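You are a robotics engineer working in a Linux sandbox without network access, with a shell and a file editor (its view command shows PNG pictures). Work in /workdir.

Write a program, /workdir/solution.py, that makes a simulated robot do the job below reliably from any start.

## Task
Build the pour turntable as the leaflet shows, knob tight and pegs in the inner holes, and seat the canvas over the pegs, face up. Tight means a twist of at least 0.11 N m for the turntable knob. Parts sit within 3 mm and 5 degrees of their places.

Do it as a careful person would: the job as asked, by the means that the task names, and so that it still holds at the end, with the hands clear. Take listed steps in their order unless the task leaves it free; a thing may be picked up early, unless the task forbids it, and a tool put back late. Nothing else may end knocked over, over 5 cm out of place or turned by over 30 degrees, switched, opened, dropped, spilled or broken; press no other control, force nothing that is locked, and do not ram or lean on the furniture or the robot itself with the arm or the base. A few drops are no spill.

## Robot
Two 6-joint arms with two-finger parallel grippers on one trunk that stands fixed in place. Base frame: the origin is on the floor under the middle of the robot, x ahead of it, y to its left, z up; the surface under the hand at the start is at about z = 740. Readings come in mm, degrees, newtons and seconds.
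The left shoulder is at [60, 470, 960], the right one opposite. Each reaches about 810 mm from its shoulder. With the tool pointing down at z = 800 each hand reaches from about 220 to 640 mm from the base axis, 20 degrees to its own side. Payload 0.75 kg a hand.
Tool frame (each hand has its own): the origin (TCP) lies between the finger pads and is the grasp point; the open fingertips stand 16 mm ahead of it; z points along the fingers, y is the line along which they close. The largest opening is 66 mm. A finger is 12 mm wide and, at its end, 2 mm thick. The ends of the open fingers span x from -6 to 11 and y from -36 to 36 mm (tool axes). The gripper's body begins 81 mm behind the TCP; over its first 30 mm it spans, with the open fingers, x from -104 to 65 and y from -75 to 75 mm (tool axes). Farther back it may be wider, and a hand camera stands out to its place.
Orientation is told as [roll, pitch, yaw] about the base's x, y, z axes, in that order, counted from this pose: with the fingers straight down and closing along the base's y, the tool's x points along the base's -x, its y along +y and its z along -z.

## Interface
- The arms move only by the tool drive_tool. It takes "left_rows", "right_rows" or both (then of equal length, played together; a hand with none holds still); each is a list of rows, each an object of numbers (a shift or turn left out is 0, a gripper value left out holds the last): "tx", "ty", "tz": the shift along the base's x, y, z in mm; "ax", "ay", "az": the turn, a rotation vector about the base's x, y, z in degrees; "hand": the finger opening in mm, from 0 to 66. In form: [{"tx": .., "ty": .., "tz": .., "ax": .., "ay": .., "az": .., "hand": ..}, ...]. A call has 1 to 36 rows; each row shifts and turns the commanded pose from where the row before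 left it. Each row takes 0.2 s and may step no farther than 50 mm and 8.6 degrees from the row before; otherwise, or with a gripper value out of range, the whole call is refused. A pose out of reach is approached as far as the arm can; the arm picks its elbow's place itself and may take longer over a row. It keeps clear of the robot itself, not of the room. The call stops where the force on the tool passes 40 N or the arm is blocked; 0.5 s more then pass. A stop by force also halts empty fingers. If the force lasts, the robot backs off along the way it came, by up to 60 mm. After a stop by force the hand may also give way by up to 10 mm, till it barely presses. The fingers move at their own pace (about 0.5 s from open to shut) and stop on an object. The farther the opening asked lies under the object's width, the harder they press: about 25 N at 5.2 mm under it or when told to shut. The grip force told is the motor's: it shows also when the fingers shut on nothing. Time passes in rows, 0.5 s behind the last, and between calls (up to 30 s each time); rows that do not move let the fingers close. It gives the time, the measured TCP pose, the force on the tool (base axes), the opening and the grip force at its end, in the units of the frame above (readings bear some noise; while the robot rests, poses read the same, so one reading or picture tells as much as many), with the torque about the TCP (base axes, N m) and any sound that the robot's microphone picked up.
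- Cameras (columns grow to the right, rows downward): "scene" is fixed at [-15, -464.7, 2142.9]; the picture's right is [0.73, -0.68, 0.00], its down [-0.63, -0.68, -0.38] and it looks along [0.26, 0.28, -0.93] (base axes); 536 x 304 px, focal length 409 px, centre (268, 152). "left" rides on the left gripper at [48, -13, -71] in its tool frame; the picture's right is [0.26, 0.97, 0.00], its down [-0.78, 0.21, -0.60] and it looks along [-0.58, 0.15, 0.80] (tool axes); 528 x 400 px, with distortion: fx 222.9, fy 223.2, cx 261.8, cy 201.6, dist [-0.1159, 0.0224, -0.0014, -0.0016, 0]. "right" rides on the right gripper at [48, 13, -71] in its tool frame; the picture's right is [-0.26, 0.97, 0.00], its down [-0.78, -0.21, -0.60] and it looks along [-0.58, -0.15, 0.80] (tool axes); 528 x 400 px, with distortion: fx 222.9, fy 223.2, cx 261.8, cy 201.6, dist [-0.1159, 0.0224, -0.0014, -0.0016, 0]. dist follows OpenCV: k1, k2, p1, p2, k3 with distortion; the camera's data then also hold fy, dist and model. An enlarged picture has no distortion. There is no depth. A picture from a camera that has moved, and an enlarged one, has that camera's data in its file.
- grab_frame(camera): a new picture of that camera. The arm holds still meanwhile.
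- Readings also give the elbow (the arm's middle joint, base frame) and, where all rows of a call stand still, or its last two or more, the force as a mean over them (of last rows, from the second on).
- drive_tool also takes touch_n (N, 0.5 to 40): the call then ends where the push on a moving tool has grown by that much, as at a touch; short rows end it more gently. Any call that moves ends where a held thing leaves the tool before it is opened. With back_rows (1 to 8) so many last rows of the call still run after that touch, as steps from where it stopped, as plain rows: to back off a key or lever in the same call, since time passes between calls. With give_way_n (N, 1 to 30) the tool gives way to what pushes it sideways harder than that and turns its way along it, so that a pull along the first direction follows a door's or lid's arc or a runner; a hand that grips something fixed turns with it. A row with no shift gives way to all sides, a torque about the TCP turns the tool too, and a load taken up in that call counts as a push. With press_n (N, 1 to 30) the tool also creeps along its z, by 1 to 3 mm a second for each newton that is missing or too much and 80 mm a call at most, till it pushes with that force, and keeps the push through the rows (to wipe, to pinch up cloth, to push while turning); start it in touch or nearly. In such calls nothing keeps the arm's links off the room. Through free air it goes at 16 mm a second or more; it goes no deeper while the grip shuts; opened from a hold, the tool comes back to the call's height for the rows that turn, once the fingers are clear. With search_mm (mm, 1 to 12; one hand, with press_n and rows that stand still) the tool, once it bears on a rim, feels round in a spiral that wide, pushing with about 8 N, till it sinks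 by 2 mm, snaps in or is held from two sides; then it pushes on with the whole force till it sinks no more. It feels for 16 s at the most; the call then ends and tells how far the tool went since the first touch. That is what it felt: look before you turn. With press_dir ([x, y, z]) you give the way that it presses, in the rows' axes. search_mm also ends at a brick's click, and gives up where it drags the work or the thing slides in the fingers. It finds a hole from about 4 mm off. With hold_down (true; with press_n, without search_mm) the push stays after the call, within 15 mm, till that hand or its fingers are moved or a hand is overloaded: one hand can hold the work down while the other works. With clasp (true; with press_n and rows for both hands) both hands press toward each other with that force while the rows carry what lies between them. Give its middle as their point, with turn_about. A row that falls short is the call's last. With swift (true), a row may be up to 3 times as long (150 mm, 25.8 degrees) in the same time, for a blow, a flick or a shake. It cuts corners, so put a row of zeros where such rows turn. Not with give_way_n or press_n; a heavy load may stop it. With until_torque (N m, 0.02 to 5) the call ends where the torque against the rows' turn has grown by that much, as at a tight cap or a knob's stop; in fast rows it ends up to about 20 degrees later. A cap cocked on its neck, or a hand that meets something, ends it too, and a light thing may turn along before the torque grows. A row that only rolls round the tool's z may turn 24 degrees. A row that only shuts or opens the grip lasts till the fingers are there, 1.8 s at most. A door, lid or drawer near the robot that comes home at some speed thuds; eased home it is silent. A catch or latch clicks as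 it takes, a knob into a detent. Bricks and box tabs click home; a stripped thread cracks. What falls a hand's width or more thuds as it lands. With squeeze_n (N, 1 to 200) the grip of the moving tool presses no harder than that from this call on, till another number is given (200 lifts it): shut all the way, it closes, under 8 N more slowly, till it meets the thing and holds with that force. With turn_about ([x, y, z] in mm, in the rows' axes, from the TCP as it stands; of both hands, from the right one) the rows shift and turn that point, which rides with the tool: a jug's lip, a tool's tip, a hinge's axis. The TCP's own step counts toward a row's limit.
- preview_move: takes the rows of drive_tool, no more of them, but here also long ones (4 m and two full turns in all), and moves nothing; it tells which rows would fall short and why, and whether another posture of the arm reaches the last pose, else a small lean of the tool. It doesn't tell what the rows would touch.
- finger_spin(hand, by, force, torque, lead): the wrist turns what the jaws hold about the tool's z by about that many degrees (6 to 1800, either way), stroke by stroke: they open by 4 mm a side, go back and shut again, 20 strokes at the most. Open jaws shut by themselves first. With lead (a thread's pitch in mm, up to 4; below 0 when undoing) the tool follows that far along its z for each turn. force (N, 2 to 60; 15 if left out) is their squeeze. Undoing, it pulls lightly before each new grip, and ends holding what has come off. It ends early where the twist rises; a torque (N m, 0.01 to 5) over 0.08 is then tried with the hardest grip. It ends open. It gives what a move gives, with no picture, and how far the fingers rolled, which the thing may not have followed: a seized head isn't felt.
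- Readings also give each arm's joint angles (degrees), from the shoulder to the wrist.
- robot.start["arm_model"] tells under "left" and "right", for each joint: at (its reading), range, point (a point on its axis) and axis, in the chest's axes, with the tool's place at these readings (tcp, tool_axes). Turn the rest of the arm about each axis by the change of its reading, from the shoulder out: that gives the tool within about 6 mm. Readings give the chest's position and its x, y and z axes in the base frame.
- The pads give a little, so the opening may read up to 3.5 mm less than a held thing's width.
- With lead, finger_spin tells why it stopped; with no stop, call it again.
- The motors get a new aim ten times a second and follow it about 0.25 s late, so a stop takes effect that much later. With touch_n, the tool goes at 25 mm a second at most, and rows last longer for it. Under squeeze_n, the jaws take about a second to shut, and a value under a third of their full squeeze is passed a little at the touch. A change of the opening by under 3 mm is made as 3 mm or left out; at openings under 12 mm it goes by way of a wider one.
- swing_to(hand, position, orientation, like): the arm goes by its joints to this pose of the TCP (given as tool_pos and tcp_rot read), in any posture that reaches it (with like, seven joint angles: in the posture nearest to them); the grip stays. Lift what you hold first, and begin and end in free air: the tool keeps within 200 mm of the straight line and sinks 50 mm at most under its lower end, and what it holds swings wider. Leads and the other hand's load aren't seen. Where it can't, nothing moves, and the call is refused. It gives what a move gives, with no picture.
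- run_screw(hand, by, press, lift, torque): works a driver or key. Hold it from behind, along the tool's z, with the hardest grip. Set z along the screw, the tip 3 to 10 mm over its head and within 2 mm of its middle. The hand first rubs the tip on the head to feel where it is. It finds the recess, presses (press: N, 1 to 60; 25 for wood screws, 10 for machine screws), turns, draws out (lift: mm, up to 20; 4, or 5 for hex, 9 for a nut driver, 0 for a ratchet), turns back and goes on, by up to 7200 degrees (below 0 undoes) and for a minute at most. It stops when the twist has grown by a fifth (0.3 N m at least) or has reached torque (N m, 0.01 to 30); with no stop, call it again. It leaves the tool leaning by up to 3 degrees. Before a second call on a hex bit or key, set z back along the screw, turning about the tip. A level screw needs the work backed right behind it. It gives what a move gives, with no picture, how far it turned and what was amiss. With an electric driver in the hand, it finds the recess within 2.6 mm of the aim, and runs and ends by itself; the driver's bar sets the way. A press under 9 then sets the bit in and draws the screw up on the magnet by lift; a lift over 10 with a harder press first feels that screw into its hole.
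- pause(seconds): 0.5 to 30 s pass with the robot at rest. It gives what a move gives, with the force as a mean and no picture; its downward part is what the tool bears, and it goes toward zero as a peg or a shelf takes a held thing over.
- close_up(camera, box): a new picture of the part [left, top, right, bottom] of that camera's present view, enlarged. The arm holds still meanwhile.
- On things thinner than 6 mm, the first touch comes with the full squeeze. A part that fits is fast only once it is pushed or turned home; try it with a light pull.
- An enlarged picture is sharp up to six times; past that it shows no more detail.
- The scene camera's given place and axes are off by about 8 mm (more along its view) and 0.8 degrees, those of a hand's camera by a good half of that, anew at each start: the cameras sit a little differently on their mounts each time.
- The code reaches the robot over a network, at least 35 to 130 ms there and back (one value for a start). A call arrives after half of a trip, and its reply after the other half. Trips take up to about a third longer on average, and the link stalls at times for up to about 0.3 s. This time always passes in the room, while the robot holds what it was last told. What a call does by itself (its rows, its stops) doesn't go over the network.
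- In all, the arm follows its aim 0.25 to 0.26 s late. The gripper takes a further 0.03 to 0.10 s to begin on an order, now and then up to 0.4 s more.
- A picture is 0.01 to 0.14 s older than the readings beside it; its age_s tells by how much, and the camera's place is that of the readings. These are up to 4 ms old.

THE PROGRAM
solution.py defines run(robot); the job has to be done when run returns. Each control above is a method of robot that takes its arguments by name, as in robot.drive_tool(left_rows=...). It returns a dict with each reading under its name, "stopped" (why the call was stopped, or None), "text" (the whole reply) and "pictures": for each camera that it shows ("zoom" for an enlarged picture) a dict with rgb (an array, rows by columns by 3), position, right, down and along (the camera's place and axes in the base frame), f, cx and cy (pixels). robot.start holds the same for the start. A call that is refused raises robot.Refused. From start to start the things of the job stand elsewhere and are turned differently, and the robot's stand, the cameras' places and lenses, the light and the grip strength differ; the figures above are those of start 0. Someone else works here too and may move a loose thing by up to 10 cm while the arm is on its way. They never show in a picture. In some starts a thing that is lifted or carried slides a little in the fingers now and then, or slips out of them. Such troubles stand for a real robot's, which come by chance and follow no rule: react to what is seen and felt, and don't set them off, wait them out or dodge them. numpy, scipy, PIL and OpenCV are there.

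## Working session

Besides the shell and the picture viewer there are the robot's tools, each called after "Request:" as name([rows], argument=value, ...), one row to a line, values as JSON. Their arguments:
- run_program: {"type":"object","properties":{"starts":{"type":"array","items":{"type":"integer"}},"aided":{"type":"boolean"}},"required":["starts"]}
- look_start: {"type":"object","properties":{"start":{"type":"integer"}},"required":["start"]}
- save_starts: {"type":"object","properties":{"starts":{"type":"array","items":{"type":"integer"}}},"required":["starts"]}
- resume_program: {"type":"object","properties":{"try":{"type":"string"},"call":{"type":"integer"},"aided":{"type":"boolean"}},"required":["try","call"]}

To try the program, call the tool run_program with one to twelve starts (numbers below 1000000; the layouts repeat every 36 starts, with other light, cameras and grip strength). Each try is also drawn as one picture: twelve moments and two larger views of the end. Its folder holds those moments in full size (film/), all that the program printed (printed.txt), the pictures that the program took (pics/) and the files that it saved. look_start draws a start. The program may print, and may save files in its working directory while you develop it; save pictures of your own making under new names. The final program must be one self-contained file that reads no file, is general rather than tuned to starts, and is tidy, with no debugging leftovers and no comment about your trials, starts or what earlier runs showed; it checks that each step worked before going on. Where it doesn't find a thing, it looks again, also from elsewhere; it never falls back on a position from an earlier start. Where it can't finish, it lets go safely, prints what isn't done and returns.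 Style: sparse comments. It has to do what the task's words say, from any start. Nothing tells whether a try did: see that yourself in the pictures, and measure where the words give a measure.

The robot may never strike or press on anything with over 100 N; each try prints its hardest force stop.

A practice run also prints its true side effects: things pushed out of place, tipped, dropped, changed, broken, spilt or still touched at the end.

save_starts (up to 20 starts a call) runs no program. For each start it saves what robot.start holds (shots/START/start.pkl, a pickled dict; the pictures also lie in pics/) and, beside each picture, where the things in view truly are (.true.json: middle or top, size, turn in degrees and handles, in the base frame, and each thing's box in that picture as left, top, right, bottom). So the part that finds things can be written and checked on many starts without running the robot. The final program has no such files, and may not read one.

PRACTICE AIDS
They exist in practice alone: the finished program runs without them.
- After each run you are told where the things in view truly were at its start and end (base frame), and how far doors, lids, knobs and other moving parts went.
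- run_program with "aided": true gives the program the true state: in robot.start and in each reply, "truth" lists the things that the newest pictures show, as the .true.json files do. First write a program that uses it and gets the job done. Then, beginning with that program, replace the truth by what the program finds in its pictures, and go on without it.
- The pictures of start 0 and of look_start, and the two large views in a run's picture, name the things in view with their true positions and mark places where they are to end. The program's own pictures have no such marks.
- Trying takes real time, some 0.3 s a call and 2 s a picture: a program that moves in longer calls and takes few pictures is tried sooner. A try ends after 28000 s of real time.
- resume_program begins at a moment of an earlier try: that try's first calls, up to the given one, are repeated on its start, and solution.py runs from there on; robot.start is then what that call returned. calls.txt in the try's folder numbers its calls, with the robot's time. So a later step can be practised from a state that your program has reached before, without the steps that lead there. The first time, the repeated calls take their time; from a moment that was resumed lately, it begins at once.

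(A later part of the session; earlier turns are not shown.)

```bash
cd /workdir && wc -l src/*.py dev/*.py && cat src/f_arm.py
```

```text
   132 src/a_math.py
   132 src/b_vision.py
   184 src/c_shapes.py
   134 src/d_survey.py
   144 src/e_world.py
   208 src/f_arm.py
   353 src/g_worker.py
   207 src/h_handle.py
   217 src/i_job.py
    30 dev/c1.py
     5 dev/cr.py
    26 dev/e1.py
    33 dev/e2.py
    34 dev/e3.py
    17 dev/e4.py
    25 dev/e5.py
    46 dev/e6.py
    18 dev/e7.py
     8 dev/ed.py
    42 dev/elib.py
     4 dev/f1.py
    27 dev/fitlib.py
   124 dev/hooks.py
     8 dev/j1.py
    13 dev/j2.py
     9 dev/j3.py
    22 dev/k1.py
    15 dev/k2.py
    17 dev/k3.py
    32 dev/kin.py
    27 dev/layout.py
    17 dev/mont.py
    31 dev/rect.py
    16 dev/s1.py
    22 dev/s2.py
    17 dev/s3.py
    11 dev/s4.py
    23 dev/v1.py
    35 dev/v2.py
     9 dev/v3.py
     8 dev/v4.py
    40 dev/v5.py
    40 dev/v6.py
   153 dev/vis.py
    16 dev/x1.py
    20 dev/x2.py
    19 dev/x3.py
  2770 total


# ---------------------------------------------------------------- an arm

DOWN = np.diag([-1.0, 1.0, -1.0])
OPEN = 66
# How far the shoulder's command has to lead, per N m, when it sinks and when it rises.
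LAG = (-0.05 * DEG, -0.33 * DEG)


class Arm:
    """Poses given to and told by an arm are true ones; q are its joint angles as they read."""

    # Joint offsets, sag per N m, and the camera's turn and shift on its mount.
    sigma = np.r_[np.full(6, 1.5 * DEG), np.array([0.001, 0.12, 0.4, 0.7, 0.7, 0.3]) * DEG, [0.5 * DEG] * 3, 4, 4, 7]

    def __init__(self, robot, name):
        self.robot, self.name, self.side = robot, name, 1 if name == 'left' else -1
        s = self.side
        self.shoulder = np.array([60.0, 470 * s, 960])
        self.mount = axes_pose((0.256 * s, 0.967, 0), (-0.776, 0.2055 * s, -0.597), (-0.5765, 0.1528 * s, 0.8028),
                               (48, -12.7 * s, -70.8))
        self.lens = robot.start['pictures'][name]
        self.errors, self.drag = np.zeros(18), 2.0
        self.held, self.grip, self.opening, self.rising, self.stays = None, 0.0, OPEN, False, False
        self.note(robot.start)
        self.restart(self.q)
        self.park = inverse(self.shoulder, pose(turn((0, 0, -s * 88 * DEG)) @ DOWN, (68, s * 230, 1020)))

    def note(self, reply):
        get = lambda key: reply[f'{self.name}_{key}']
        told = pose(Rotation.from_euler('xyz', get('tcp_rot'), degrees=True).as_matrix() @ DOWN, get('tool_pos'))
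        self.bend = 1 if get('joint angles')[5] > 0 else -1
        self.q = inverse(self.shoulder, told, self.bend)
        self.width, self.force, self.stopped = get('width'), np.array(get('ft_force')), reply['stopped']
        if 'commanded pose is now the measured' in reply['text']:
            self.restart(self.q)
        return reply

    def restart(self, q):
        """Take q as the commanded posture."""
        self.aim, self.want, self.bias, self.farthest = forward(self.shoulder, q)[0], q, np.zeros(6), q[1]

    def error_at(self, q):
        return self.errors[:6] + self.errors[6:12] * weight_torques(*forward(self.shoulder, q))

    def tool(self, q):
        return forward(self.shoulder, q + self.error_at(q))[0]

    @property
    def pose(self):
        return self.tool(self.q)

    def camera(self, q=None):
        return self.tool(self.q if q is None else q) @ self.mount @ step(self.errors[12:])

    def twists(self, q):
        T, axes, places = forward(self.shoulder, q + self.error_at(q))
        joints = np.c_[axes, np.cross(places, axes)]
        return np.vstack([joints, joints * weight_torques(T, axes, places)[:, None], frame_twists(self.camera(q))])

    def joints(self, T, bend=None):
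        q = inverse(self.shoulder, T, bend or self.bend)
        return q - self.error_at(q)

    def strain(self, q):
        """How awkward a posture is; infinite if the arm cannot take it."""
        if (q < LOW).any() or (q > HIGH).any() or abs(q[4]) < 12 * DEG:
            return np.inf
        a = q / DEG
        return (max(52 - a[2], 0) / 14) ** 2 + (max(30 - abs(a[4]), 0) / 12) ** 2 + (a[3] / 130) ** 2 + (a[5] / 170) ** 4

    def within_reach(self, T):
        """The pose, drawn toward the shoulder if the elbow would be too straight."""
        w = T[:3, 3] - HAND * T[:3, 2] - self.shoulder
        reach = np.sqrt(max(586.0 ** 2 - w[2] ** 2, 1))
        return shift(*(-unit(w[:2]) * max(norm(w[:2]) - reach, 0))) @ T

    def cloud(self, width=None, held=None):
        """Points of the hand and of what it holds (a shape and its pose in the hand), and the room they need."""
        points, room = hand_points(self.side, round(self.width if width is None else width))
        if held is None:
            return points, room
        extra = apply(held[1], held[0].cloud)
        return np.vstack([points, extra]), np.r_[room, np.zeros(len(extra))]

    @property
    def load(self):
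        return self.held and (self.held.shape, self.held.local)

    def play(self, path, hand=None, level=False, **options):
        """Run through joint angles, one set a row; the shoulder's command leads by its friction. False if stopped."""
        rows, aim = [], self.aim
        for q in path:
            if not level and (q[1] - self.farthest) * (1 if self.rising else -1) > 0.15 * DEG:
                self.rising = not self.rising
            self.farthest = q[1] if level else (min if self.rising else max)(self.farthest, q[1])
            command = q + self.bias
            command[1] += LAG[self.rising] * weight_torques(*forward(self.shoulder, q))[1]
            T = forward(self.shoulder, command)[0]
            rest = lambda: np.r_[T[:3, 3] - aim[:3, 3], rotvec(T[:3, :3] @ aim[:3, :3].T) / DEG]
            for n in range(int(max(norm(rest()[:3]) / 49, norm(rest()[3:]) / 8.3)) + 1, 0, -1):
                move = np.round(rest() / n, 1)  # the robot takes rows in tenths
                aim = pose(turn(move[3:] * DEG) @ aim[:3, :3], aim[:3, 3] + move[:3])
                row = dict(zip(('tx', 'ty', 'tz', 'ax', 'ay', 'az'), move.tolist()))
                rows.append((row if hand is None else dict(row, hand=float(hand)), aim, q))
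        for i in range(0, len(rows), 36):
            _, self.aim, self.want = rows[i:i + 36][-1]
            self.note(self.robot.drive_tool(**{self.name + '_rows': [row[0] for row in rows[i:i + 36]]}, **options))
            if self.stopped:
                return False
        return True

    def glide(self, stops, speed=36.0, **options):
        """Move through postures on straight lines in joint space."""
        path, q = [], self.want
        for goal in stops:
            poses = [forward(self.shoulder, q + (goal - q) * t)[0] for t in (0, 0.5, 1)]
            length = sum(max(norm(g[3:]) / speed, norm(g[:3]) / (speed * 0.22 * DEG)) for g in map(gap, poses, poses[1:]))
            t = np.linspace(0, 1, int(1.4 * length) + 3)[1:]
            path += [q + (goal - q) * s for s in t * t * (3 - 2 * t)]
            q = goal
        self.bias = np.zeros(6)
        return self.play(path + path[-1:], **options)

    def straight(self, T, pace=8.0, **options):
        """Move the tool on a straight line, that many mm a row."""
        A = self.tool(self.want)
        g = gap(A, T)
        n = int(max(norm(g[3:]) / pace, norm(g[:3]) / (pace * 0.4 * DEG))) + 1
        return self.play([self.joints(A @ step(g * k / n)) for k in range(1, n + 1)], **options)

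    def miss(self, T, point):
        """The turn and the shift that would bring a point of the tool to where it is at pose T."""
        now = self.pose
        return np.r_[rotvec(T[:3, :3] @ now[:3, :3].T), apply(T, point) - apply(now, point)]

    def creep(self, T, point, way=-UP, push=4.0, guided=0.0, pace=2.5):
        """Bring a point of the tool along a way to where it is at pose T, in short steps that make up for its drift.

        Over the last guided mm there is no steering. Gives the distance that is left if something pushes back.
        """
        left = (apply(T, point) - apply(self.tool(self.want), point)) @ way
        e, felt = self.miss(T, point), []
        self.rising = self.joints(T)[1] < self.joints(shift(*(-5 * way)) @ T)[1]
        while (ahead := e[3:] @ way) > 0.6 and left > -15:
            if felt and ahead > guided:
                self.bias = self.bias + max(0.8 - 0.1 * len(felt), 0.35) * self.steer(e - np.r_[0, 0, 0, ahead * way], point, way)
            left -= np.clip(ahead, 1, pace)
            moved = self.play([self.joints(shift(*(-left * way)) @ T)], level=True)
            e = self.miss(T, point)
            felt.append(-self.force @ way)
            if len(felt) > 4:
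                self.drag = np.median(felt[:-2])
            if not moved or felt[-1] > (self.drag + push if len(felt) > 4 or ahead < guided else 20):
                break
        return e[3:] @ way

    def rub(self, point, sizes):
        """Rub a point that presses down on a rim to and fro in a star. True as soon as it has sunk."""
        home, start = self.want, apply(self.pose, point)
        bearing = np.arctan2(*(start - self.shoulder)[1::-1])
        for k, sign in itertools.product(range(len(sizes)), (1, -1)):
            ease = np.clip((self.force[2] - self.drag - 4) / 3, -0.8, 2)
            home = self.joints(shift(z=ease) @ self.tool(home))
            goal = home + self.steer(np.r_[0, 0, 0, sign * sizes[k] * turn((0, 0, bearing + k * 111 * DEG))[:, 0]], point, 0 * UP)
            self.play(list(np.linspace(self.want, goal, int(2 * sizes[k]) + 1)[1:]), level=True)
            if apply(self.pose, point)[2] < start[2] - 1.3:
                return True
        return False

    def steer(self, e, point, way):
        """A change of the joints that takes out an error, mostly with the waist and wrist, which have the least friction."""
        now, axes, places = forward(self.shoulder, self.q + self.error_at(self.q))
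        weight = np.diag([1 / (0.7 * DEG)] * 3 + [5.0] * 3)
        weight[3:, 3:] -= 4.2 * np.outer(way, way)
        free = np.array([1, 0.3, 0.4, 0.5, 1, 1]) * DEG
        J = weight @ np.c_[axes, np.cross(axes, apply(now, point) - places)].T * free
        return free * np.linalg.solve(J.T @ J + np.eye(6), J.T @ weight @ e)

    def fingers(self, width, **options):
        self.note(self.robot.drive_tool(**{self.name + '_rows': [{'hand': float(width)}]}, **options))
        return self.width

    def swing(self, q):
        """Let the robot itself go to a posture, which may have the wrist bent the other way."""
        T = forward(self.shoulder, q)[0]
        like = np.insert(q * (-self.side, 1, 1, -self.side, 1, -self.side) / DEG, 2, 0)
        self.note(self.robot.swing_to(hand=self.name, position=T[:3, 3].tolist(), like=like.tolist(),
                                      orientation=Rotation.from_matrix(T[:3, :3] @ DOWN).as_euler('xyz', True).tolist()))
        if not self.stopped:
            self.restart(q)

    def snap(self, points, margin):
        """An enlarged picture of the points, or None if they are out of view, and the joint angles at that time."""
        lens, C = self.lens, apply(inv(self.camera()), points)
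        x = C[:, :2] / np.maximum(C[:, 2:], 1)
        size = np.array(lens['rgb'].shape[1::-1], float)
        r2 = np.minimum((x * x).sum(1, keepdims=True), 3)
        uv = x * (1 + lens['dist'][0] * r2 + lens['dist'][1] * r2 ** 2) * lens['f'] + (lens['cx'], lens['cy'])
        uv = uv[((uv > 0) & (uv < size)).all(1)]
        if len(uv) < 3:
            return None, self.q
        margin = margin * lens['f'] / np.median(C[:, 2]) + 4
        box = size * np.clip(((np.ptp(uv, axis=0) + 2 * margin) / size).max(), 0.17, 1)
        corner = np.clip((uv.min(0) + uv.max(0) - box) / 2, 0, size - box)
        picture = Picture(self.robot.close_up(camera=self.name, box=np.r_[corner, corner + box].tolist())['pictures']['zoom'])
        return picture, inverse(self.shoulder, picture.told @ inv(self.mount), self.bend)
```

```bash
cd /workdir && cat src/a_math.py src/g_worker.py
```

```text
"""Build the pour turntable and seat the canvas on its pegs.

Lengths are in mm and angles in radians. Poses are 4x4 matrices; a part's origin is the middle of its underside.
"""
import collections
import functools
import itertools

import cv2
import numpy as np
from scipy.spatial import ConvexHull
from scipy.spatial.transform import Rotation

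TABLE = 740.0
DEG = np.pi / 180
UP = np.array([0.0, 0.0, 1.0])


class Trouble(Exception):
    """A step did not work out."""


# ---------------------------------------------------------------- poses

def turn(v):
    return cv2.Rodrigues(np.asarray(v, float))[0]


def rotvec(R):
    return Rotation.from_matrix(R).as_rotvec()


def pose(R=np.eye(3), p=(0, 0, 0)):
    T = np.eye(4)
    T[:3, :3], T[:3, 3] = R, p
    return T


def shift(x=0.0, y=0.0, z=0.0):
    return pose(p=(x, y, z))


def spin(x=0.0, y=0.0, z=0.0):
    return pose(turn((x, y, z)))


def step(x):
    return pose(turn(x[:3]), x[3:])


def gap(A, B):
    """The step that leads from pose A to pose B."""
    D = inv(A) @ B
    return np.r_[rotvec(D[:3, :3]), D[:3, 3]]


def inv(T):
    return pose(T[:3, :3].T, -T[:3, :3].T @ T[:3, 3])


def apply(T, P):
    return np.asarray(P, float) @ T[:3, :3].T + T[:3, 3]


def axes_pose(right, down, along, p):
    U, _, V = np.linalg.svd(np.array([right, down, along], float).T)
    return pose(U @ V, p)


def yaw_of(T):
    return np.arctan2(T[1, 0], T[0, 0])


def tilt_of(T):
    return np.arccos(np.clip(T[2, 2], -1, 1))


def wrap(a, period=2 * np.pi):
    return (a + period / 2) % period - period / 2


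def norm(v):
    return np.linalg.norm(v, axis=-1)


def unit(v):
    return v / (norm(v)[..., None] + 1e-12)


# ---------------------------------------------------------------- kinematics

UPPER, FORE, HAND, CRANK = np.hypot(60, 300), 300.0, 200.0, np.arctan2(60, 300)
FLANGE = np.array([[0, 0, 1], [0, 1, 0], [-1, 0, 0.0]])
LOW = np.array([-120, -60, 34, -165, -98, -166]) * DEG
HIGH = np.array([120, 64, 160, 165, 120, 166]) * DEG


def forward(shoulder, q):
    """The tool's pose, and each joint's axis and place."""
    R1 = turn((0, 0, q[0]))
    R2 = R1 @ turn((0, q[1], 0))
    R3 = R2 @ turn((0, q[2] - np.pi / 2, 0))
    R4 = R3 @ turn((q[3], 0, 0))
    R5 = R4 @ turn((0, q[4], 0))
    elbow = shoulder + R2 @ (60, 0, 300)
    wrist = elbow + FORE * R3[:, 0]
    axes = np.array([UP, R1[:, 1], R1[:, 1], R3[:, 0], R4[:, 1], R5[:, 0]])
    places = np.array([shoulder, shoulder, elbow, wrist, wrist, wrist])
    return pose(R5 @ turn((q[5], 0, 0)) @ FLANGE, wrist + HAND * R5[:, 0]), axes, places


def inverse(shoulder, T, bend=1):
    """Joint angles for a tool pose, with the wrist bent down (1) or up (-1); the nearest ones if it is too far."""
    w = T[:3, 3] - HAND * T[:3, 2] - shoulder
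    d = np.clip(norm(w), 50, UPPER + FORE - 1e-6)
    q0 = np.arctan2(w[1], w[0])
    q1 = np.arctan2(norm(w[:2]), w[2]) - np.arccos((UPPER ** 2 + d ** 2 - FORE ** 2) / (2 * UPPER * d)) - CRANK
    q2 = np.pi - np.arccos((UPPER ** 2 + FORE ** 2 - d ** 2) / (2 * UPPER * FORE)) + CRANK
    M = (turn((0, 0, q0)) @ turn((0, q1 + q2 - np.pi / 2, 0))).T @ T[:3, :3] @ FLANGE.T
    return np.array([q0, q1, q2, np.arctan2(bend * M[1, 0], -bend * M[2, 0]),
                     bend * np.arccos(np.clip(M[0, 0], -1, 1)), np.arctan2(bend * M[0, 1], bend * M[0, 2])])


def weight_torques(T, axes, places):
    """What the arm's own weight asks of each joint, in N m."""
    shoulder, elbow, wrist = places[1:4]
    links = ((0.3 * shoulder + 0.7 * elbow, 8, 2), ((elbow + wrist) / 2, 7, 3), (apply(T, (-20, 0, -120)), 8, 6))
    out = np.zeros(6)
    for middle, weight, n in links:
        r = middle - places[:n]
        out[:n] += weight / 1000 * (axes[:n, 1] * r[:, 0] - axes[:n, 0] * r[:, 1])
    return out


# ---------------------------------------------------------------- looking and moving about

Sight = collections.namedtuple('Sight', 'pose share q seen info')
LOOSE = ('hub', 'blue arm', 'silver arm', 'collar', 'knob', 'bearing', 'peg')


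def facing(yaw, lean=0.0, cant=0.0):
    """A tool's axes: yaw about the upright, lean about the line of closing, cant about the third axis."""
    return turn((0, 0, yaw)) @ turn((0, lean, 0)) @ turn((cant, 0, 0)) @ DOWN


def is_lying(thing):
    return tilt_of(thing.pose) > 60 * DEG


def lying_peg(xy, yaw):
    """A peg on its side, its body's middle at xy and its pin toward yaw."""
    return shift(*xy, TABLE + 11.5) @ spin(z=yaw) @ spin(y=np.pi / 2) @ shift(z=-22.4)


class Worker:
    def __init__(self, robot):
        self.robot = robot
        self.arms = self.left, self.right = Arm(robot, 'left'), Arm(robot, 'right')
        self.scene = SceneCamera(robot.start['pictures']['scene'])
        self.world = World([self.left, self.right, self.scene])
        self.part = {kind: Thing(kind) for kind in SHAPES if kind != 'peg'}
        self.pegs = [Thing('peg') for _ in range(4)]
        self.world.things = list(self.part.values()) + self.pegs
        self.part['platform'].rest(shift(z=TABLE))
        self.margin = {arm: 55.0 for arm in self.arms}
        self.table_top, self.duds = None, []

    def room(self, arm, T, bodies, far, width=None, load=None):
        """The least distance from the hand and its load to the table and the bodies."""
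        points, room = arm.cloud(width, load)
        P = apply(T, points)
        return min(clearances(bodies, P, room, far).min(), (P[:, 2] - room).min() - TABLE)

    def go(self, arm, T=None, q=None, width=None, bend=1):
        """Move through free air, over whatever is in the way."""
        other = self.arms[arm is self.left]
        if q is None:
            q = arm.joints(T, bend)
        if q is not arm.park and not other.stays:
            self.go_park(other)
        start, margin, bodies = arm.want, self.margin[arm], self.world.bodies()
        wide = max(arm.width, width or 0)
        room = lambda q: self.room(arm, arm.tool(q), bodies, margin, wide, arm.load)
        ends = [(arm.tool(end)[:3, 3], room(end) - 4) for end in (start, q)]

        def raised(q, z):
            T = arm.tool(q)
            return q if T[2, 3] > z - 10 else arm.joints(arm.within_reach(shift(z=z - T[2, 3]) @ T), np.sign(q[4]))

        best = (np.inf, None)
        for z in (0, 830, 870, 910, 960, 1030, 1100):
            stops = [start, raised(start, z), raised(q, z), q]
            if z and not all(np.abs(stop[4]) > 8 * DEG and np.abs(stop[[3, 5]]).max() < 171 * DEG for stop in stops):
                continue
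            lack = 0.0
            for a, b in zip(stops, stops[1:]):
                for t in np.linspace(0, 1, int(np.abs(b - a) @ (500, 500, 300, 200, 200, 130) / 30) + 2)[1:]:
                    between = a + (b - a) * t
                    p = arm.tool(between)[:3, 3]
                    lack = max(lack, min(margin, *(c + 0.15 * norm(p - e) for e, c in ends)) - room(between))
                    if lack > best[0]:
                        break
            best = min(best, (lack, [b for a, b in zip(stops, stops[1:]) if b is not a]), key=lambda way: way[0])
            if lack <= 0:
                break
        if best[0] > margin - 6:
            raise Trouble(f'the {arm.name} hand has no clear way')
        if not arm.glide(best[1], hand=width):
            self.check_grip(arm)
            raise Trouble(f'the {arm.name} hand was stopped: {arm.stopped}')

    def go_park(self, arm):
        if norm(arm.want - arm.park) > 0.01:
            self.unbend(arm, 1)
            self.go(arm, q=arm.park)

    def unbend(self, arm, bend):
        """Change the way the wrist is bent, high over the arm's own side."""
        if arm.bend != bend:
            high = np.array([-arm.side * 25, -25, 100, 0, 40, 0]) * DEG
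            self.go(arm, q=high * (1, 1, 1, 1, arm.bend, 1))
            arm.swing(high * (1, 1, 1, 1, bend, 1))

    def check_grip(self, arm):
        if arm.held and (arm.width < arm.grip - 4 or 'left the tool' in str(arm.stopped)):
            thing, arm.held = arm.held, None
            thing.rest(self.resting(thing, thing.pose))
            raise Trouble(f'the {thing.kind} slipped out of the fingers')

    def hider(self, arm, q, thing):
        """A test of which points, in the camera's frame, lie behind the fingers or other things."""
        C, tool = arm.camera(q), arm.tool(q)
        others = [(tool, finger_shape(round(arm.width)), 1.5)]
        for other in self.world.things:
            if other.known and other is not thing and other.kind != 'platform':
                T = tool @ other.local if other.holder is arm else other.pose
                way, to = unit(thing.pose[:3, 3] - C[:3, 3]), T[:3, 3] - C[:3, 3]
                if norm(np.cross(way, to)) < other.shape.radius + thing.shape.radius + 30:
                    others.append((T, other.shape, 0.7))
        others = [(inv(T) @ C, shape, grow) for T, shape, grow in others]
        return lambda P: np.any([shape.hides(M[:3, 3], apply(M, P), grow) for M, shape, grow in others], axis=0)

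    def see(self, arm, thing, sigma, guesses=None, focus=None, enough=0.5):
        """Take a picture and fit the thing in it, near its supposed pose or one of the guesses."""
        guesses = guesses or [(thing.pose, sigma)]
        T, held = guesses[0][0], thing.holder is arm

        def cov_at(T, sigma):
            cov = turned_cov(T[:3, :3], sigma)
            if held:
                return turned_cov(thing.local[:3, :3], sigma)
            if thing.mark and thing.mark.views:
                cov += turned_cov(T[:3, :3], np.sqrt(np.diag(thing.mark.cov)[3:].max()) * np.array([0, 0, 0, 1, 1, 0]))
            return cov + self.world.doubt(arm, arm.q, T)

        points = np.vstack([apply(T, thing.shape.P if focus is None else focus) for T, _ in guesses])
        picture, q = arm.snap(points, 2.5 * np.sqrt(np.diag(cov_at(*guesses[0]))[3:].max()) + 3)
        if picture is None:
            return None
        C, hidden, best = arm.camera(q), self.hider(arm, q, thing), None
        for T, sigma in guesses:
            expected = inv(arm.camera() if held else C) @ T
            fit = locate(picture, thing.shape, expected, cov_at(T, sigma), hidden)
            if fit and (best is None or fit.share > best.share):
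                best = fit
            if best and best.share > 0.75:
                break
        if best is None or best.share < enough:
            return None
        ray = np.r_[0, 0, 0, inv(best.pose)[:3, 3]] * (0.002 + 0.2 / thing.shape.radius)
        noise = np.diag(spread(0.2, 0.2, 0.3, 0.3) ** 2) + np.outer(ray, ray)
        info = np.linalg.solve(np.eye(6) + best.info @ noise, best.info)
        return Sight((arm.camera() if held else C) @ best.pose, best.share, q, best.pose, info)

    def learn(self, arm, thing, sight, anew=False):
        """Add a view of a thing on the table to all others."""
        doubt = np.diag(self.world.doubt(arm, sight.q, thing.pose) + thing.mark.cov)[3:].max()
        if anew or norm(thing.pose[:2, 3] - sight.pose[:2, 3]) > 3 + 3 * np.sqrt(doubt):
            thing.rest(self.resting(thing, sight.pose), spread(0.2, 60, 60, 0.4))
        self.world.add_view(thing.mark, arm, sight.q, sight.seen, sight.info)
        self.world.adjust()
        thing.checked = True

    @staticmethod
    def resting(thing, T):
        """The pose made level and set down on what bears it."""
        if tilt_of(T) > 60 * DEG:
            return lying_peg(apply(T, (0, 0, 22.4))[:2], np.arctan2(T[1, 2], T[0, 2]))
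        heights = {'peg': (0, 5), 'canvas': (CANVAS_REST,)}.get(thing.kind, (0,))
        return shift(*T[:2, 3], TABLE + min(heights, key=lambda z: abs(T[2, 3] - TABLE - z))) @ spin(z=yaw_of(T))

    def see_fingers(self, arm):
        """Fit the fingers' edges, which tells where the camera sits on the hand."""
        shape = finger_edges(arm.width)
        picture, q = arm.snap(apply(arm.pose, shape.P), 12)
        picture.smooth = np.minimum(picture.smooth, 9.0)
        T = arm.pose
        J = World.slopes(arm, arm.q, T)[:, -6:]
        fit = locate(picture, shape, inv(arm.camera()) @ T, J @ np.diag(arm.sigma[-6:] ** 2) @ J.T,
                     lambda P: np.zeros(len(P), bool))
        if fit is None or fit.share < 0.55:
            return False
        noise = np.diag(spread(1, 1, 0.2, 0.4) ** 2)
        self.world.finger_views.append((arm, fit.pose, np.linalg.solve(np.eye(6) + fit.info @ noise, fit.info)))
        self.world.adjust()
        return True

    def shows(self, arm, q, thing, focus=None):
        """The share of a thing's edges that the camera would see from a posture."""
        into = inv(arm.camera(q)) @ thing.pose
        P = apply(into, thing.shape.seen_from(inv(into)[:3, 3])[0][::4] if focus is None else focus)
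        return np.mean(~self.hider(arm, q, thing)(P) & (np.abs(P[:, :2]) < P[:, 2:] * (1.1, 0.85)).all(1))

    def viewpoints(self, arm, thing, distance, target=None, focus=None):
        """Postures, with their costs, from which the camera sees the thing well."""
        target = thing.middle if target is None else target
        bodies, found = self.world.bodies(), []
        for yaw, lean, off in itertools.product(range(0, 360, 30), (-30, -15, 0, 18), (28, 44, 60)):
            R, sight = facing(yaw * DEG, lean * DEG), np.array([-np.sin(off * DEG), 0.1 * arm.side, np.cos(off * DEG)])
            slant = np.arccos(-(R @ unit(sight))[2]) / DEG
            T = pose(R, target - R @ (distance * unit(sight) + arm.mount[:3, 3]))
            q = arm.joints(T, 1)
            cost = arm.strain(q) + ((slant - 32) / 16) ** 2
            if cost < 6 and self.room(arm, T, bodies, self.margin[arm] + 1, load=arm.load) >= self.margin[arm]:
                found.append((cost + 8 * (1 - self.shows(arm, q, thing, focus)), q))
        return found

    def go_view(self, arm, thing, distance, near=None, unlike=(), **aim):
        """Go to a viewpoint near a posture and away from those that are given. False if there is none."""
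        near = arm.want if near is None else near
        if not arm.held and arm.width < OPEN - 3:
            arm.fingers(OPEN)
        for distance in (distance, distance * 1.3, distance * 1.7):
            views = [(cost + 0.8 * norm(q - near) + sum(6 * np.exp(-2 * norm(q - old)) for old in unlike), q)
                     for cost, q in self.viewpoints(arm, thing, distance, **aim)]
            if views:
                self.go(arm, q=min(views, key=lambda view: view[0])[1])
                return True
        return False

    def calibrate(self, arm, visits):
        """Look at things from several sides, and at the fingers, until the arm's errors are known."""
        good, tried = 0, []
        for thing, distance in visits * 2:
            if good >= len(visits):
                break
            views = self.viewpoints(arm, thing, distance)
            if not views:
                continue
            apart = lambda q: min([norm((q - old) * (1, 1, 1, 2, 2, 1)) for old in tried] + [2.0])
            q = min(views, key=lambda view: view[0] - 2.5 * apart(view[1]))[1]
            self.go(arm, q=q, width=OPEN)
            tried.append(q)
            sight = self.see(arm, thing, spread(0.3, 3 if thing.kind == 'canvas' else 0.1, 2, 0.5))
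            if sight:
                self.learn(arm, thing, sight)
                good += 1
            if sum(view[0] is arm for view in self.world.finger_views) < 2:
                arm.fingers((24, 44)[len(tried) % 2])
                self.see_fingers(arm)
            if not sight:
                thing.fix(None, None)
                self.search([thing])
        if good < 3 or not any(view[0] is arm for view in self.world.finger_views):
            raise Trouble(f'the {arm.name} hand camera could not be calibrated')
        self.margin[arm] = 20.0

    def scene_pictures(self):
        data = self.robot.start['pictures']['scene']
        full = np.array(data['rgb'].shape[1::-1], float)
        C = apply(inv(self.scene.camera()), [(x, y, TABLE) for x in range(170, 801, 20) for y in range(-700, 581, 20)])
        uv = C[:, :2] / C[:, 2:] * data['f'] + (data['cx'], data['cy'])
        uv = uv[((uv > 0) & (uv < full)).all(1)]
        size = full * min(data['f'] / C[:, 2].mean() / 0.62, 1)
        low, high = uv.min(0), uv.max(0)
        for corner in itertools.product(*map(np.linspace, low, high - size, np.ceil((high - low) / size / 0.97).astype(int))):
            corner = np.clip(corner, 0, full - size)
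            if ((uv > corner) & (uv < corner + size)).all(1).any():
                yield Picture(self.robot.close_up(camera='scene', box=np.r_[corner, corner + size].tolist())['pictures']['zoom'])

    def read_map(self, eye, q, pictures):
        """Place the loose things, and any that are missing, where the pictures show them."""
        camera = eye.camera(q)
        table = TableMap(pictures, camera)
        if eye is self.scene:
            self.table_top = table.seen

        def enter(thing, T):
            known = thing.mark is not None and norm(thing.middle[:2] - T[:2, 3]) < 9
            if not known or not thing.checked:
                thing.rest(T)
                ray = unit(inv(T @ shift(z=LOOKS.get(thing.kind, (0,))[-1] / 2))[:3, :3] @ (T[:3, 3] - camera[:3, 3]))
                info = np.zeros((6, 6))
                info[3:, 3:] = (np.eye(3) - np.outer(ray, ray)) / (2.0 if thing.kind in LOOSE + ('base',) else 5.0) ** 2
                self.world.add_view(thing.mark, eye, q, inv(camera) @ T, info)

        leaflet = self.part['leaflet']
        if not leaflet.known and (T := table.leaflet()) is not None:
            enter(leaflet, T)
        if leaflet.known:
            table.blank(leaflet.shape, leaflet.pose, 8, False)
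        for thing in self.world.things:
            if thing.holder is not None:
                table.blank(thing.shape, thing.pose, 4)
        for kind in LOOKS:
            if kind == 'collar':
                table.blank_clutter()
            if kind != 'peg':
                thing = self.part[kind]
                if thing.holder is None and (T := table.take(kind)) is not None:
                    enter(thing, T)
        pegs = [peg for peg in self.pegs if peg.holder is None]
        spots = [T for T in (table.take('peg') for _ in range(len(pegs) + len(self.duds))) if T is not None]
        spots = [T for T in spots if all(norm(T[:2, 3] - dud) > 12 for dud in self.duds)][:len(pegs)]
        distance = lambda peg, T: norm(peg.middle[:2] - T[:2, 3]) if peg.known else 25 if eye is not self.scene else 500
        while spots:
            peg, k = min(itertools.product(pegs, range(len(spots))), key=lambda pair: distance(pair[0], spots[pair[1]]))
            enter(peg, spots.pop(k))
            pegs.remove(peg)
        self.world.adjust()
        self.place_battens()

    def place_battens(self):
        canvas = self.part['canvas']
        if canvas.mark and not self.part['battens'].checked:
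            self.part['battens'].rest(shift(*canvas.pose[:2, 3], TABLE))

    def survey(self):
        for arm in self.arms:
            self.go_park(arm)
        self.read_map(self.scene, None, list(self.scene_pictures()))

    def search(self, missing):
        """Look for things with the scene camera, then with the hands from several places."""
        self.survey()
        for arm, x, y in ((self.right, 330, -130), (self.left, 300, 170), (self.right, 330, -470), (self.left, 280, 450),
                          (self.right, 520, -300), (self.left, 480, 230)):
            if all(thing.known for thing in missing):
                return
            if not arm.held:
                self.go(arm, pose(facing(np.arctan2(y - arm.shoulder[1], x - 60), 30 * DEG), (x, y, 1090)), width=OPEN)
                picture, q = arm.snap(np.array([(u, v, TABLE) for u in range(150, 800, 50) for v in range(-700, 600, 50)]), 0)
                self.read_map(arm, q, [picture])
        for thing in missing:
            if not thing.known:
                raise Trouble(f'the {thing.kind} is nowhere to be seen')

    def guesses(self, thing, wide):
        """Poses that a thing on the table may have, with their spreads."""
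        T = thing.pose
        if thing.kind != 'peg' or (thing.checked and wide < 5):
            loose_yaw = is_lying(thing) or thing.kind in ('hub', 'canvas') or 'arm' in thing.kind
            turns = (0, 30, 60) if thing.kind == 'hub' and not thing.checked else (0,)
            yaw = 12 if len(turns) > 1 else 3 if loose_yaw else 0.1
            return [(T @ spin(z=a * DEG), spread(0.5, yaw, wide, 0.6)) for a in turns]
        xy = thing.middle[:2]
        return ([(shift(*xy, TABLE + 2.5), spread(1, 0.1, wide, 2.5))]
                + [(lying_peg(xy, a * DEG), spread(1, 12, wide + 2, 0.6)) for a in range(0, 360, 30)])

    def inspect(self, thing):
        """Make sure where a thing on the table is, and its near neighbours; look for it if it is not there."""
        tried = []
        for attempt in range(6):
            if not thing.known:
                self.search([thing])
            distance = {'base': 210, 'canvas': 260, 'hub': 190}.get(thing.kind, 200 if 'arm' in thing.kind else 160)
            arms = sorted(self.arms, key=lambda arm: norm(thing.middle - arm.shoulder) + 60 * arm.side)
            arm = next((arm for arm in arms if not arm.held and self.go_view(arm, thing, distance, unlike=tried)), None)
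            if arm:
                tried.append(arm.want)
                sight = self.see(arm, thing, None, self.guesses(thing, 6))
                if sight:
                    self.learn(arm, thing, sight, anew=thing.checked or thing.kind in ('peg', 'hub'))
                    for other in self.world.standing([thing]):
                        if (other.kind in LOOSE and other.mark and not other.checked
                                and other.shape.solids and norm(apply(other.pose, other.shape.cloud) - thing.middle).min() < 75):
                            if sight := self.see(arm, other, None, self.guesses(other, 4)):
                                self.learn(arm, other, sight, anew=other.kind in ('peg', 'hub'))
                    return
            if thing.checked or attempt % 2:
                if thing.kind == 'peg' and not thing.checked and attempt > 1:
                    self.duds.append(thing.middle[:2])
                thing.fix(None, None)
                thing.checked = False
        raise Trouble(f'the {thing.kind} could not be made out')
```

```bash
cd /workdir && cat src/h_handle.py
```

```text
# ---------------------------------------------------------------- taking and placing

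Hold = collections.namedtuple('Hold', 'cost arm tool width opening goal')
# Height at which a thing is pinched, lowest height for the fingertips, and its width there.
GRIPS = {'bearing': (7, 2.2, 34), 'collar': (7, 2.2, 26), 'knob': (8, 2.5, 34), 'hub': (19, 11.5, 54),
         'blue arm': (7, 2.2, 20), 'silver arm': (7, 2.2, 20), 'peg': (24, 15, 23), 'base': (50, 34, 10)}
PINCH = np.array([PAD, 0, 8])


def pinch(R, spot, floor):
    """The tool's pose with the spot deep between the pads and the fingertips no lower than the floor."""
    lowest = min((R @ (x - PAD, y, 0))[2] for x in (-0.5, 9.5) for y in (-12, 12))
    depth = np.clip((spot[2] + lowest - floor) / -R[2, 2], 1, 14)
    return pose(R, spot - R @ (PAD, 0, 16 - depth))


def stand_off(thing):
    """How far back along its axis the tool waits before it goes for the thing."""
    return 32 + (22 if is_lying(thing) else thing.shape.high[2] - GRIPS[thing.kind][1])


class Handler(Worker):
    def grasps(self, thing, rough):
        """Costs, tool poses and widths for pinching a thing. Rough ones only do for shifting it about."""
        height, floor, width = GRIPS[thing.kind]
        T = thing.pose
        leans = (-60, -50, -42, -34, -26, -18, -9, 0, 12, 25, 40, 48)
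        if is_lying(thing):
            yaw = np.arctan2(T[1, 2], T[0, 2])
            ways = [(0, 22.4, 23)] + [(2, 4.5, 8)] * rough
            for (cost, z, width), flip, lean in itertools.product(ways, (0, np.pi), leans):
                yield cost, pinch(facing(yaw + flip, lean * DEG), apply(T, (0, 0, z)), TABLE + 2 + 2 * cost), width
        elif 'arm' in thing.kind:
            places, cants = ((-33, 33, -70, 70), (0, -10, 10, -20, 20)) if rough else ((-33, 33), (0,))
            for x, flip, lean, cant in itertools.product(places, (0, np.pi), leans, cants):
                R = facing(yaw_of(T) + flip, lean * DEG, cant * DEG)
                cost = (lean / 35) ** 2 + (cant / 12) ** 2 + (abs(x) > 50) * 2
                yield cost, pinch(R, apply(T, (x, 0, height)), T[2, 3] + floor), width
        else:
            on_axis = thing.kind == 'knob' and not rough
            for yaw, lean in itertools.product(range(0, 360, 15), (0,) if on_axis else leans):
                tool = pinch(facing(yaw * DEG, lean * DEG), apply(T, (0, 0, height)), T[2, 3] + floor)
                yield (lean / 30) ** 2, tool @ shift(x=(PAD - 1.5) * on_axis), width

    def effort(self, arm, T, bodies, opening, back, rise, load=None):
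        """What it costs to work at a pose, which the tool nears along its axis and from above."""
        poses = [T, T @ shift(z=-back), shift(z=rise) @ T]
        cost = 0.0
        for P in poses:
            cost = max(cost, arm.strain(arm.joints(P, 1)))
            if cost == np.inf:
                return cost
        points, room = arm.cloud(opening)
        P = np.vstack([apply(P, points) for P in poses + [T @ shift(z=-back / 2), shift(z=rise / 2) @ T]])
        gaps = clearances(bodies, P, np.tile(room, 5), 15)
        if gaps.min() < 1.5 or (apply(T, points)[:, 2] - room).min() < TABLE + 0.5:
            return np.inf
        return cost + (((15 - gaps) / 6) ** 2).sum()

    def holds(self, thing, arms, rough=False):
        """The ways in which a thing can be taken from where it is, best first."""
        bodies, found = self.world.bodies([thing]), []
        for (cost, T, width), arm in itertools.product(list(self.grasps(thing, rough)), arms):
            for gap_, extra in ((9, 0), (5, 1.5)):
                opening = min(width + 2 * gap_, OPEN)
                effort = self.effort(arm, T, bodies, opening, stand_off(thing), 45)
                if effort < np.inf:
                    found.append(Hold(cost + extra + effort, arm, T, width, opening, None))
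                if effort < 2 or arm.strain(arm.joints(T, 1)) == np.inf:
                    break
        return sorted(found, key=lambda hold: hold.cost)

    def plan(self, thing, goals, arms, rise, rough=False, limit=14):
        """The best Hold that also lets the thing be put at one of the goals, which come with their costs."""
        bodies, best = self.world.bodies([thing]), Hold(limit, *[None] * 5)
        for hold in self.holds(thing, arms, rough):
            relative = inv(thing.pose) @ hold.tool
            for cost, goal in sorted(goals, key=lambda goal: goal[0]):
                if hold.cost + cost >= best.cost:
                    break
                cost += hold.cost + self.effort(hold.arm, goal @ relative, bodies, hold.opening, 45, rise)
                if cost < best.cost:
                    best = hold._replace(cost=cost, goal=goal)
        return best if best.arm else None

    def take(self, thing, hold):
        """Look once more from close by, go down and shut the fingers on the thing."""
        arm, relative = hold.arm, inv(thing.pose) @ hold.tool
        self.go(arm, hold.tool @ shift(z=-stand_off(thing)), width=OPEN)
        if thing.holder is None:
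            sight = self.see(arm, thing, None, self.guesses(thing, 2))
            if sight is None:
                thing.checked = False
                raise Trouble(f'the {thing.kind} is no longer where it was')
            self.learn(arm, thing, sight, anew=True)
        T = thing.pose @ relative
        arm.fingers(hold.opening)
        arm.straight(T @ shift(z=-22), 5)
        if arm.creep(T, PINCH, T[:3, 2]) > 2.5:
            arm.straight(T @ shift(z=-stand_off(thing)))
            thing.checked = False
            raise Trouble(f'the hand did not get down to the {thing.kind}')
        width = arm.fingers(0)
        local = inv(arm.pose) @ thing.pose
        spot = apply(inv(local), PINCH)
        local = shift(y=-apply(local, spot * ((1, 0, 1) if 'arm' in thing.kind else (0, 0, 1)))[1]) @ local
        if not -5 < width - hold.width < 2:
            self.release(arm, hold.opening, stand_off(thing))
            thing.checked = False
            raise Trouble(f'the fingers did not get hold of the {thing.kind}')
        thing.fix(arm, local)
        arm.held, arm.grip, arm.opening = thing, width, hold.opening

    def pick(self, thing, hold):
        """Take a thing and lift it clear."""
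        arm = hold.arm
        self.take(thing, hold)
        near_spindle = norm(thing.pose[:2, 3] - self.part['base'].pose[:2, 3]) < 20
        rise = max(45, (TABLE + TIP_TOP + 15 - thing.pose[2, 3]) * near_spindle)
        for z, pace in ((12, 4), (rise - 12, 8)):
            arm.straight(shift(z=z) @ arm.tool(arm.want), pace)
            self.check_grip(arm)
        self.see_held(arm)

    def see_held(self, arm):
        """Measure how the thing lies in the fingers."""
        self.check_grip(arm)
        thing = arm.held
        for slack in (1, 3):
            sight = self.see(arm, thing, np.array([0.7 * DEG, 2.5 * DEG, 1 * DEG, 1, 0.3, 1]) * slack)
            if sight:
                thing.local = inv(arm.pose) @ sight.pose
                return
        raise Trouble(f'the {thing.kind} cannot be made out in the fingers')

    def release(self, arm, opening, back):
        """Open the fingers and draw back along the tool's axis."""
        arm.held = None
        arm.fingers(opening)
        arm.straight(arm.tool(arm.want) @ shift(z=-back), 7)

    def sink(self, arm, goal, entry=0.0, push=4.0):
        """Lower the held thing until it is borne, and rub it off any rim. Gives its height over the goal then."""
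        local, point = arm.held.local, arm.held.local[:3, 3]
        for _ in range(5):
            height = arm.creep(shift(z=-3) @ goal @ inv(local), point, push=push, guided=entry + 2) - 3
            self.check_grip(arm)
            if not 3 < height < entry + 4 or not arm.rub(point, (2.5, 3, 3.5, 4, 4.5, 5, 5, 5)):
                break
            goal = shift(*-arm.miss(goal @ inv(local), point)[3:5]) @ goal
            entry = min(entry, height)
        return height

    def set_down(self, arm, goal):
        """Put what the hand holds on the table."""
        thing = arm.held
        self.go(arm, shift(z=25) @ goal @ inv(thing.local))
        self.see_held(arm)
        self.sink(arm, goal, push=2.5)
        thing.rest(self.resting(thing, thing.pose))
        self.release(arm, arm.opening, stand_off(thing))

    def free_room(self, skip, lane=None):
        """A lookup of the distance from points on the table to its edges, to all that stands on it and to a lane."""
        free = cv2.erode(self.table_top.astype(np.uint8), np.ones((9, 9)))
        cells = lambda P: np.round((np.asarray(P)[..., :2] - CORNER) / CELL).astype(np.int32)[..., ::-1]
        for thing in self.world.standing(skip):
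            for solid in thing.shape.solids:
                cv2.fillConvexPoly(free, cv2.convexHull(cells(apply(thing.pose, solid.corners))), 0)
        if lane is not None:
            start, end = (tuple(cells(p).tolist()) for p in lane)
            cv2.line(free, start, end, 0, int(170 / CELL))
            cv2.circle(free, end, int(125 / CELL), 0, -1)
        room = cv2.distanceTransform(np.pad(free, 1), cv2.DIST_L2, 5)[1:-1, 1:-1] * CELL
        return lambda P: room[tuple(np.moveaxis(np.clip(cells(P)[..., ::-1], 0, np.array(MAP_SIZE) - 1), -1, 0))]

    def free_spots(self, thing, lane=None):
        """Poses on the table where the thing is in nobody's way and handy for the right arm, with their costs."""
        base = self.part['base'].pose[:2, 3]
        room, shoulder = self.free_room([thing], lane or (base, base)), self.right.shoulder
        lying = thing.kind == 'peg' and thing.holder is None and is_lying(thing)
        found = []
        for x, y in itertools.product(range(230, 640, 15), range(-680, 300, 15)):
            reach, bearing = np.hypot(x - shoulder[0], y - shoulder[1]), np.arctan2(y - shoulder[1], x - shoulder[0])
            cost = (max(reach - 500, 0) / 60) ** 2 + (max(300 - reach, 0) / 40) ** 2 + norm(thing.pose[:2, 3] - (x, y)) / 600
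            if cost < 10 and room((x, y)) > 25:
                for yaw in bearing + np.arange(0, 360, 30) * DEG:
                    T = lying_peg((x, y), yaw) if lying else shift(x, y, TABLE) @ spin(z=yaw)
                    gap_ = room(apply(T, thing.shape.cloud)).min()
                    if gap_ > 14:
                        found.append((cost + (max(45 - gap_, 0) / 15) ** 2 + lying * 4 * (1 + np.cos(yaw - bearing)), T))
        spots = []
        for cost, T in sorted(found, key=lambda spot: spot[0]):
            if len(spots) < 150 and all(norm(T[:3, 3] - old[:3, 3]) > 40 or abs(T[:3, :3] - old[:3, :3]).max() > 0.3
                                        for _, old in spots):
                spots.append((cost, T))
        return spots

    def move_aside(self, thing, lane=None):
        """Bring a thing to a free and handy spot."""
        hold = self.plan(thing, self.free_spots(thing, lane), self.arms, 45, True, 30)
        if hold is None:
            raise Trouble(f'the {thing.kind} cannot be reached')
        self.pick(thing, hold)
        self.set_down(hold.arm, hold.goal)
```

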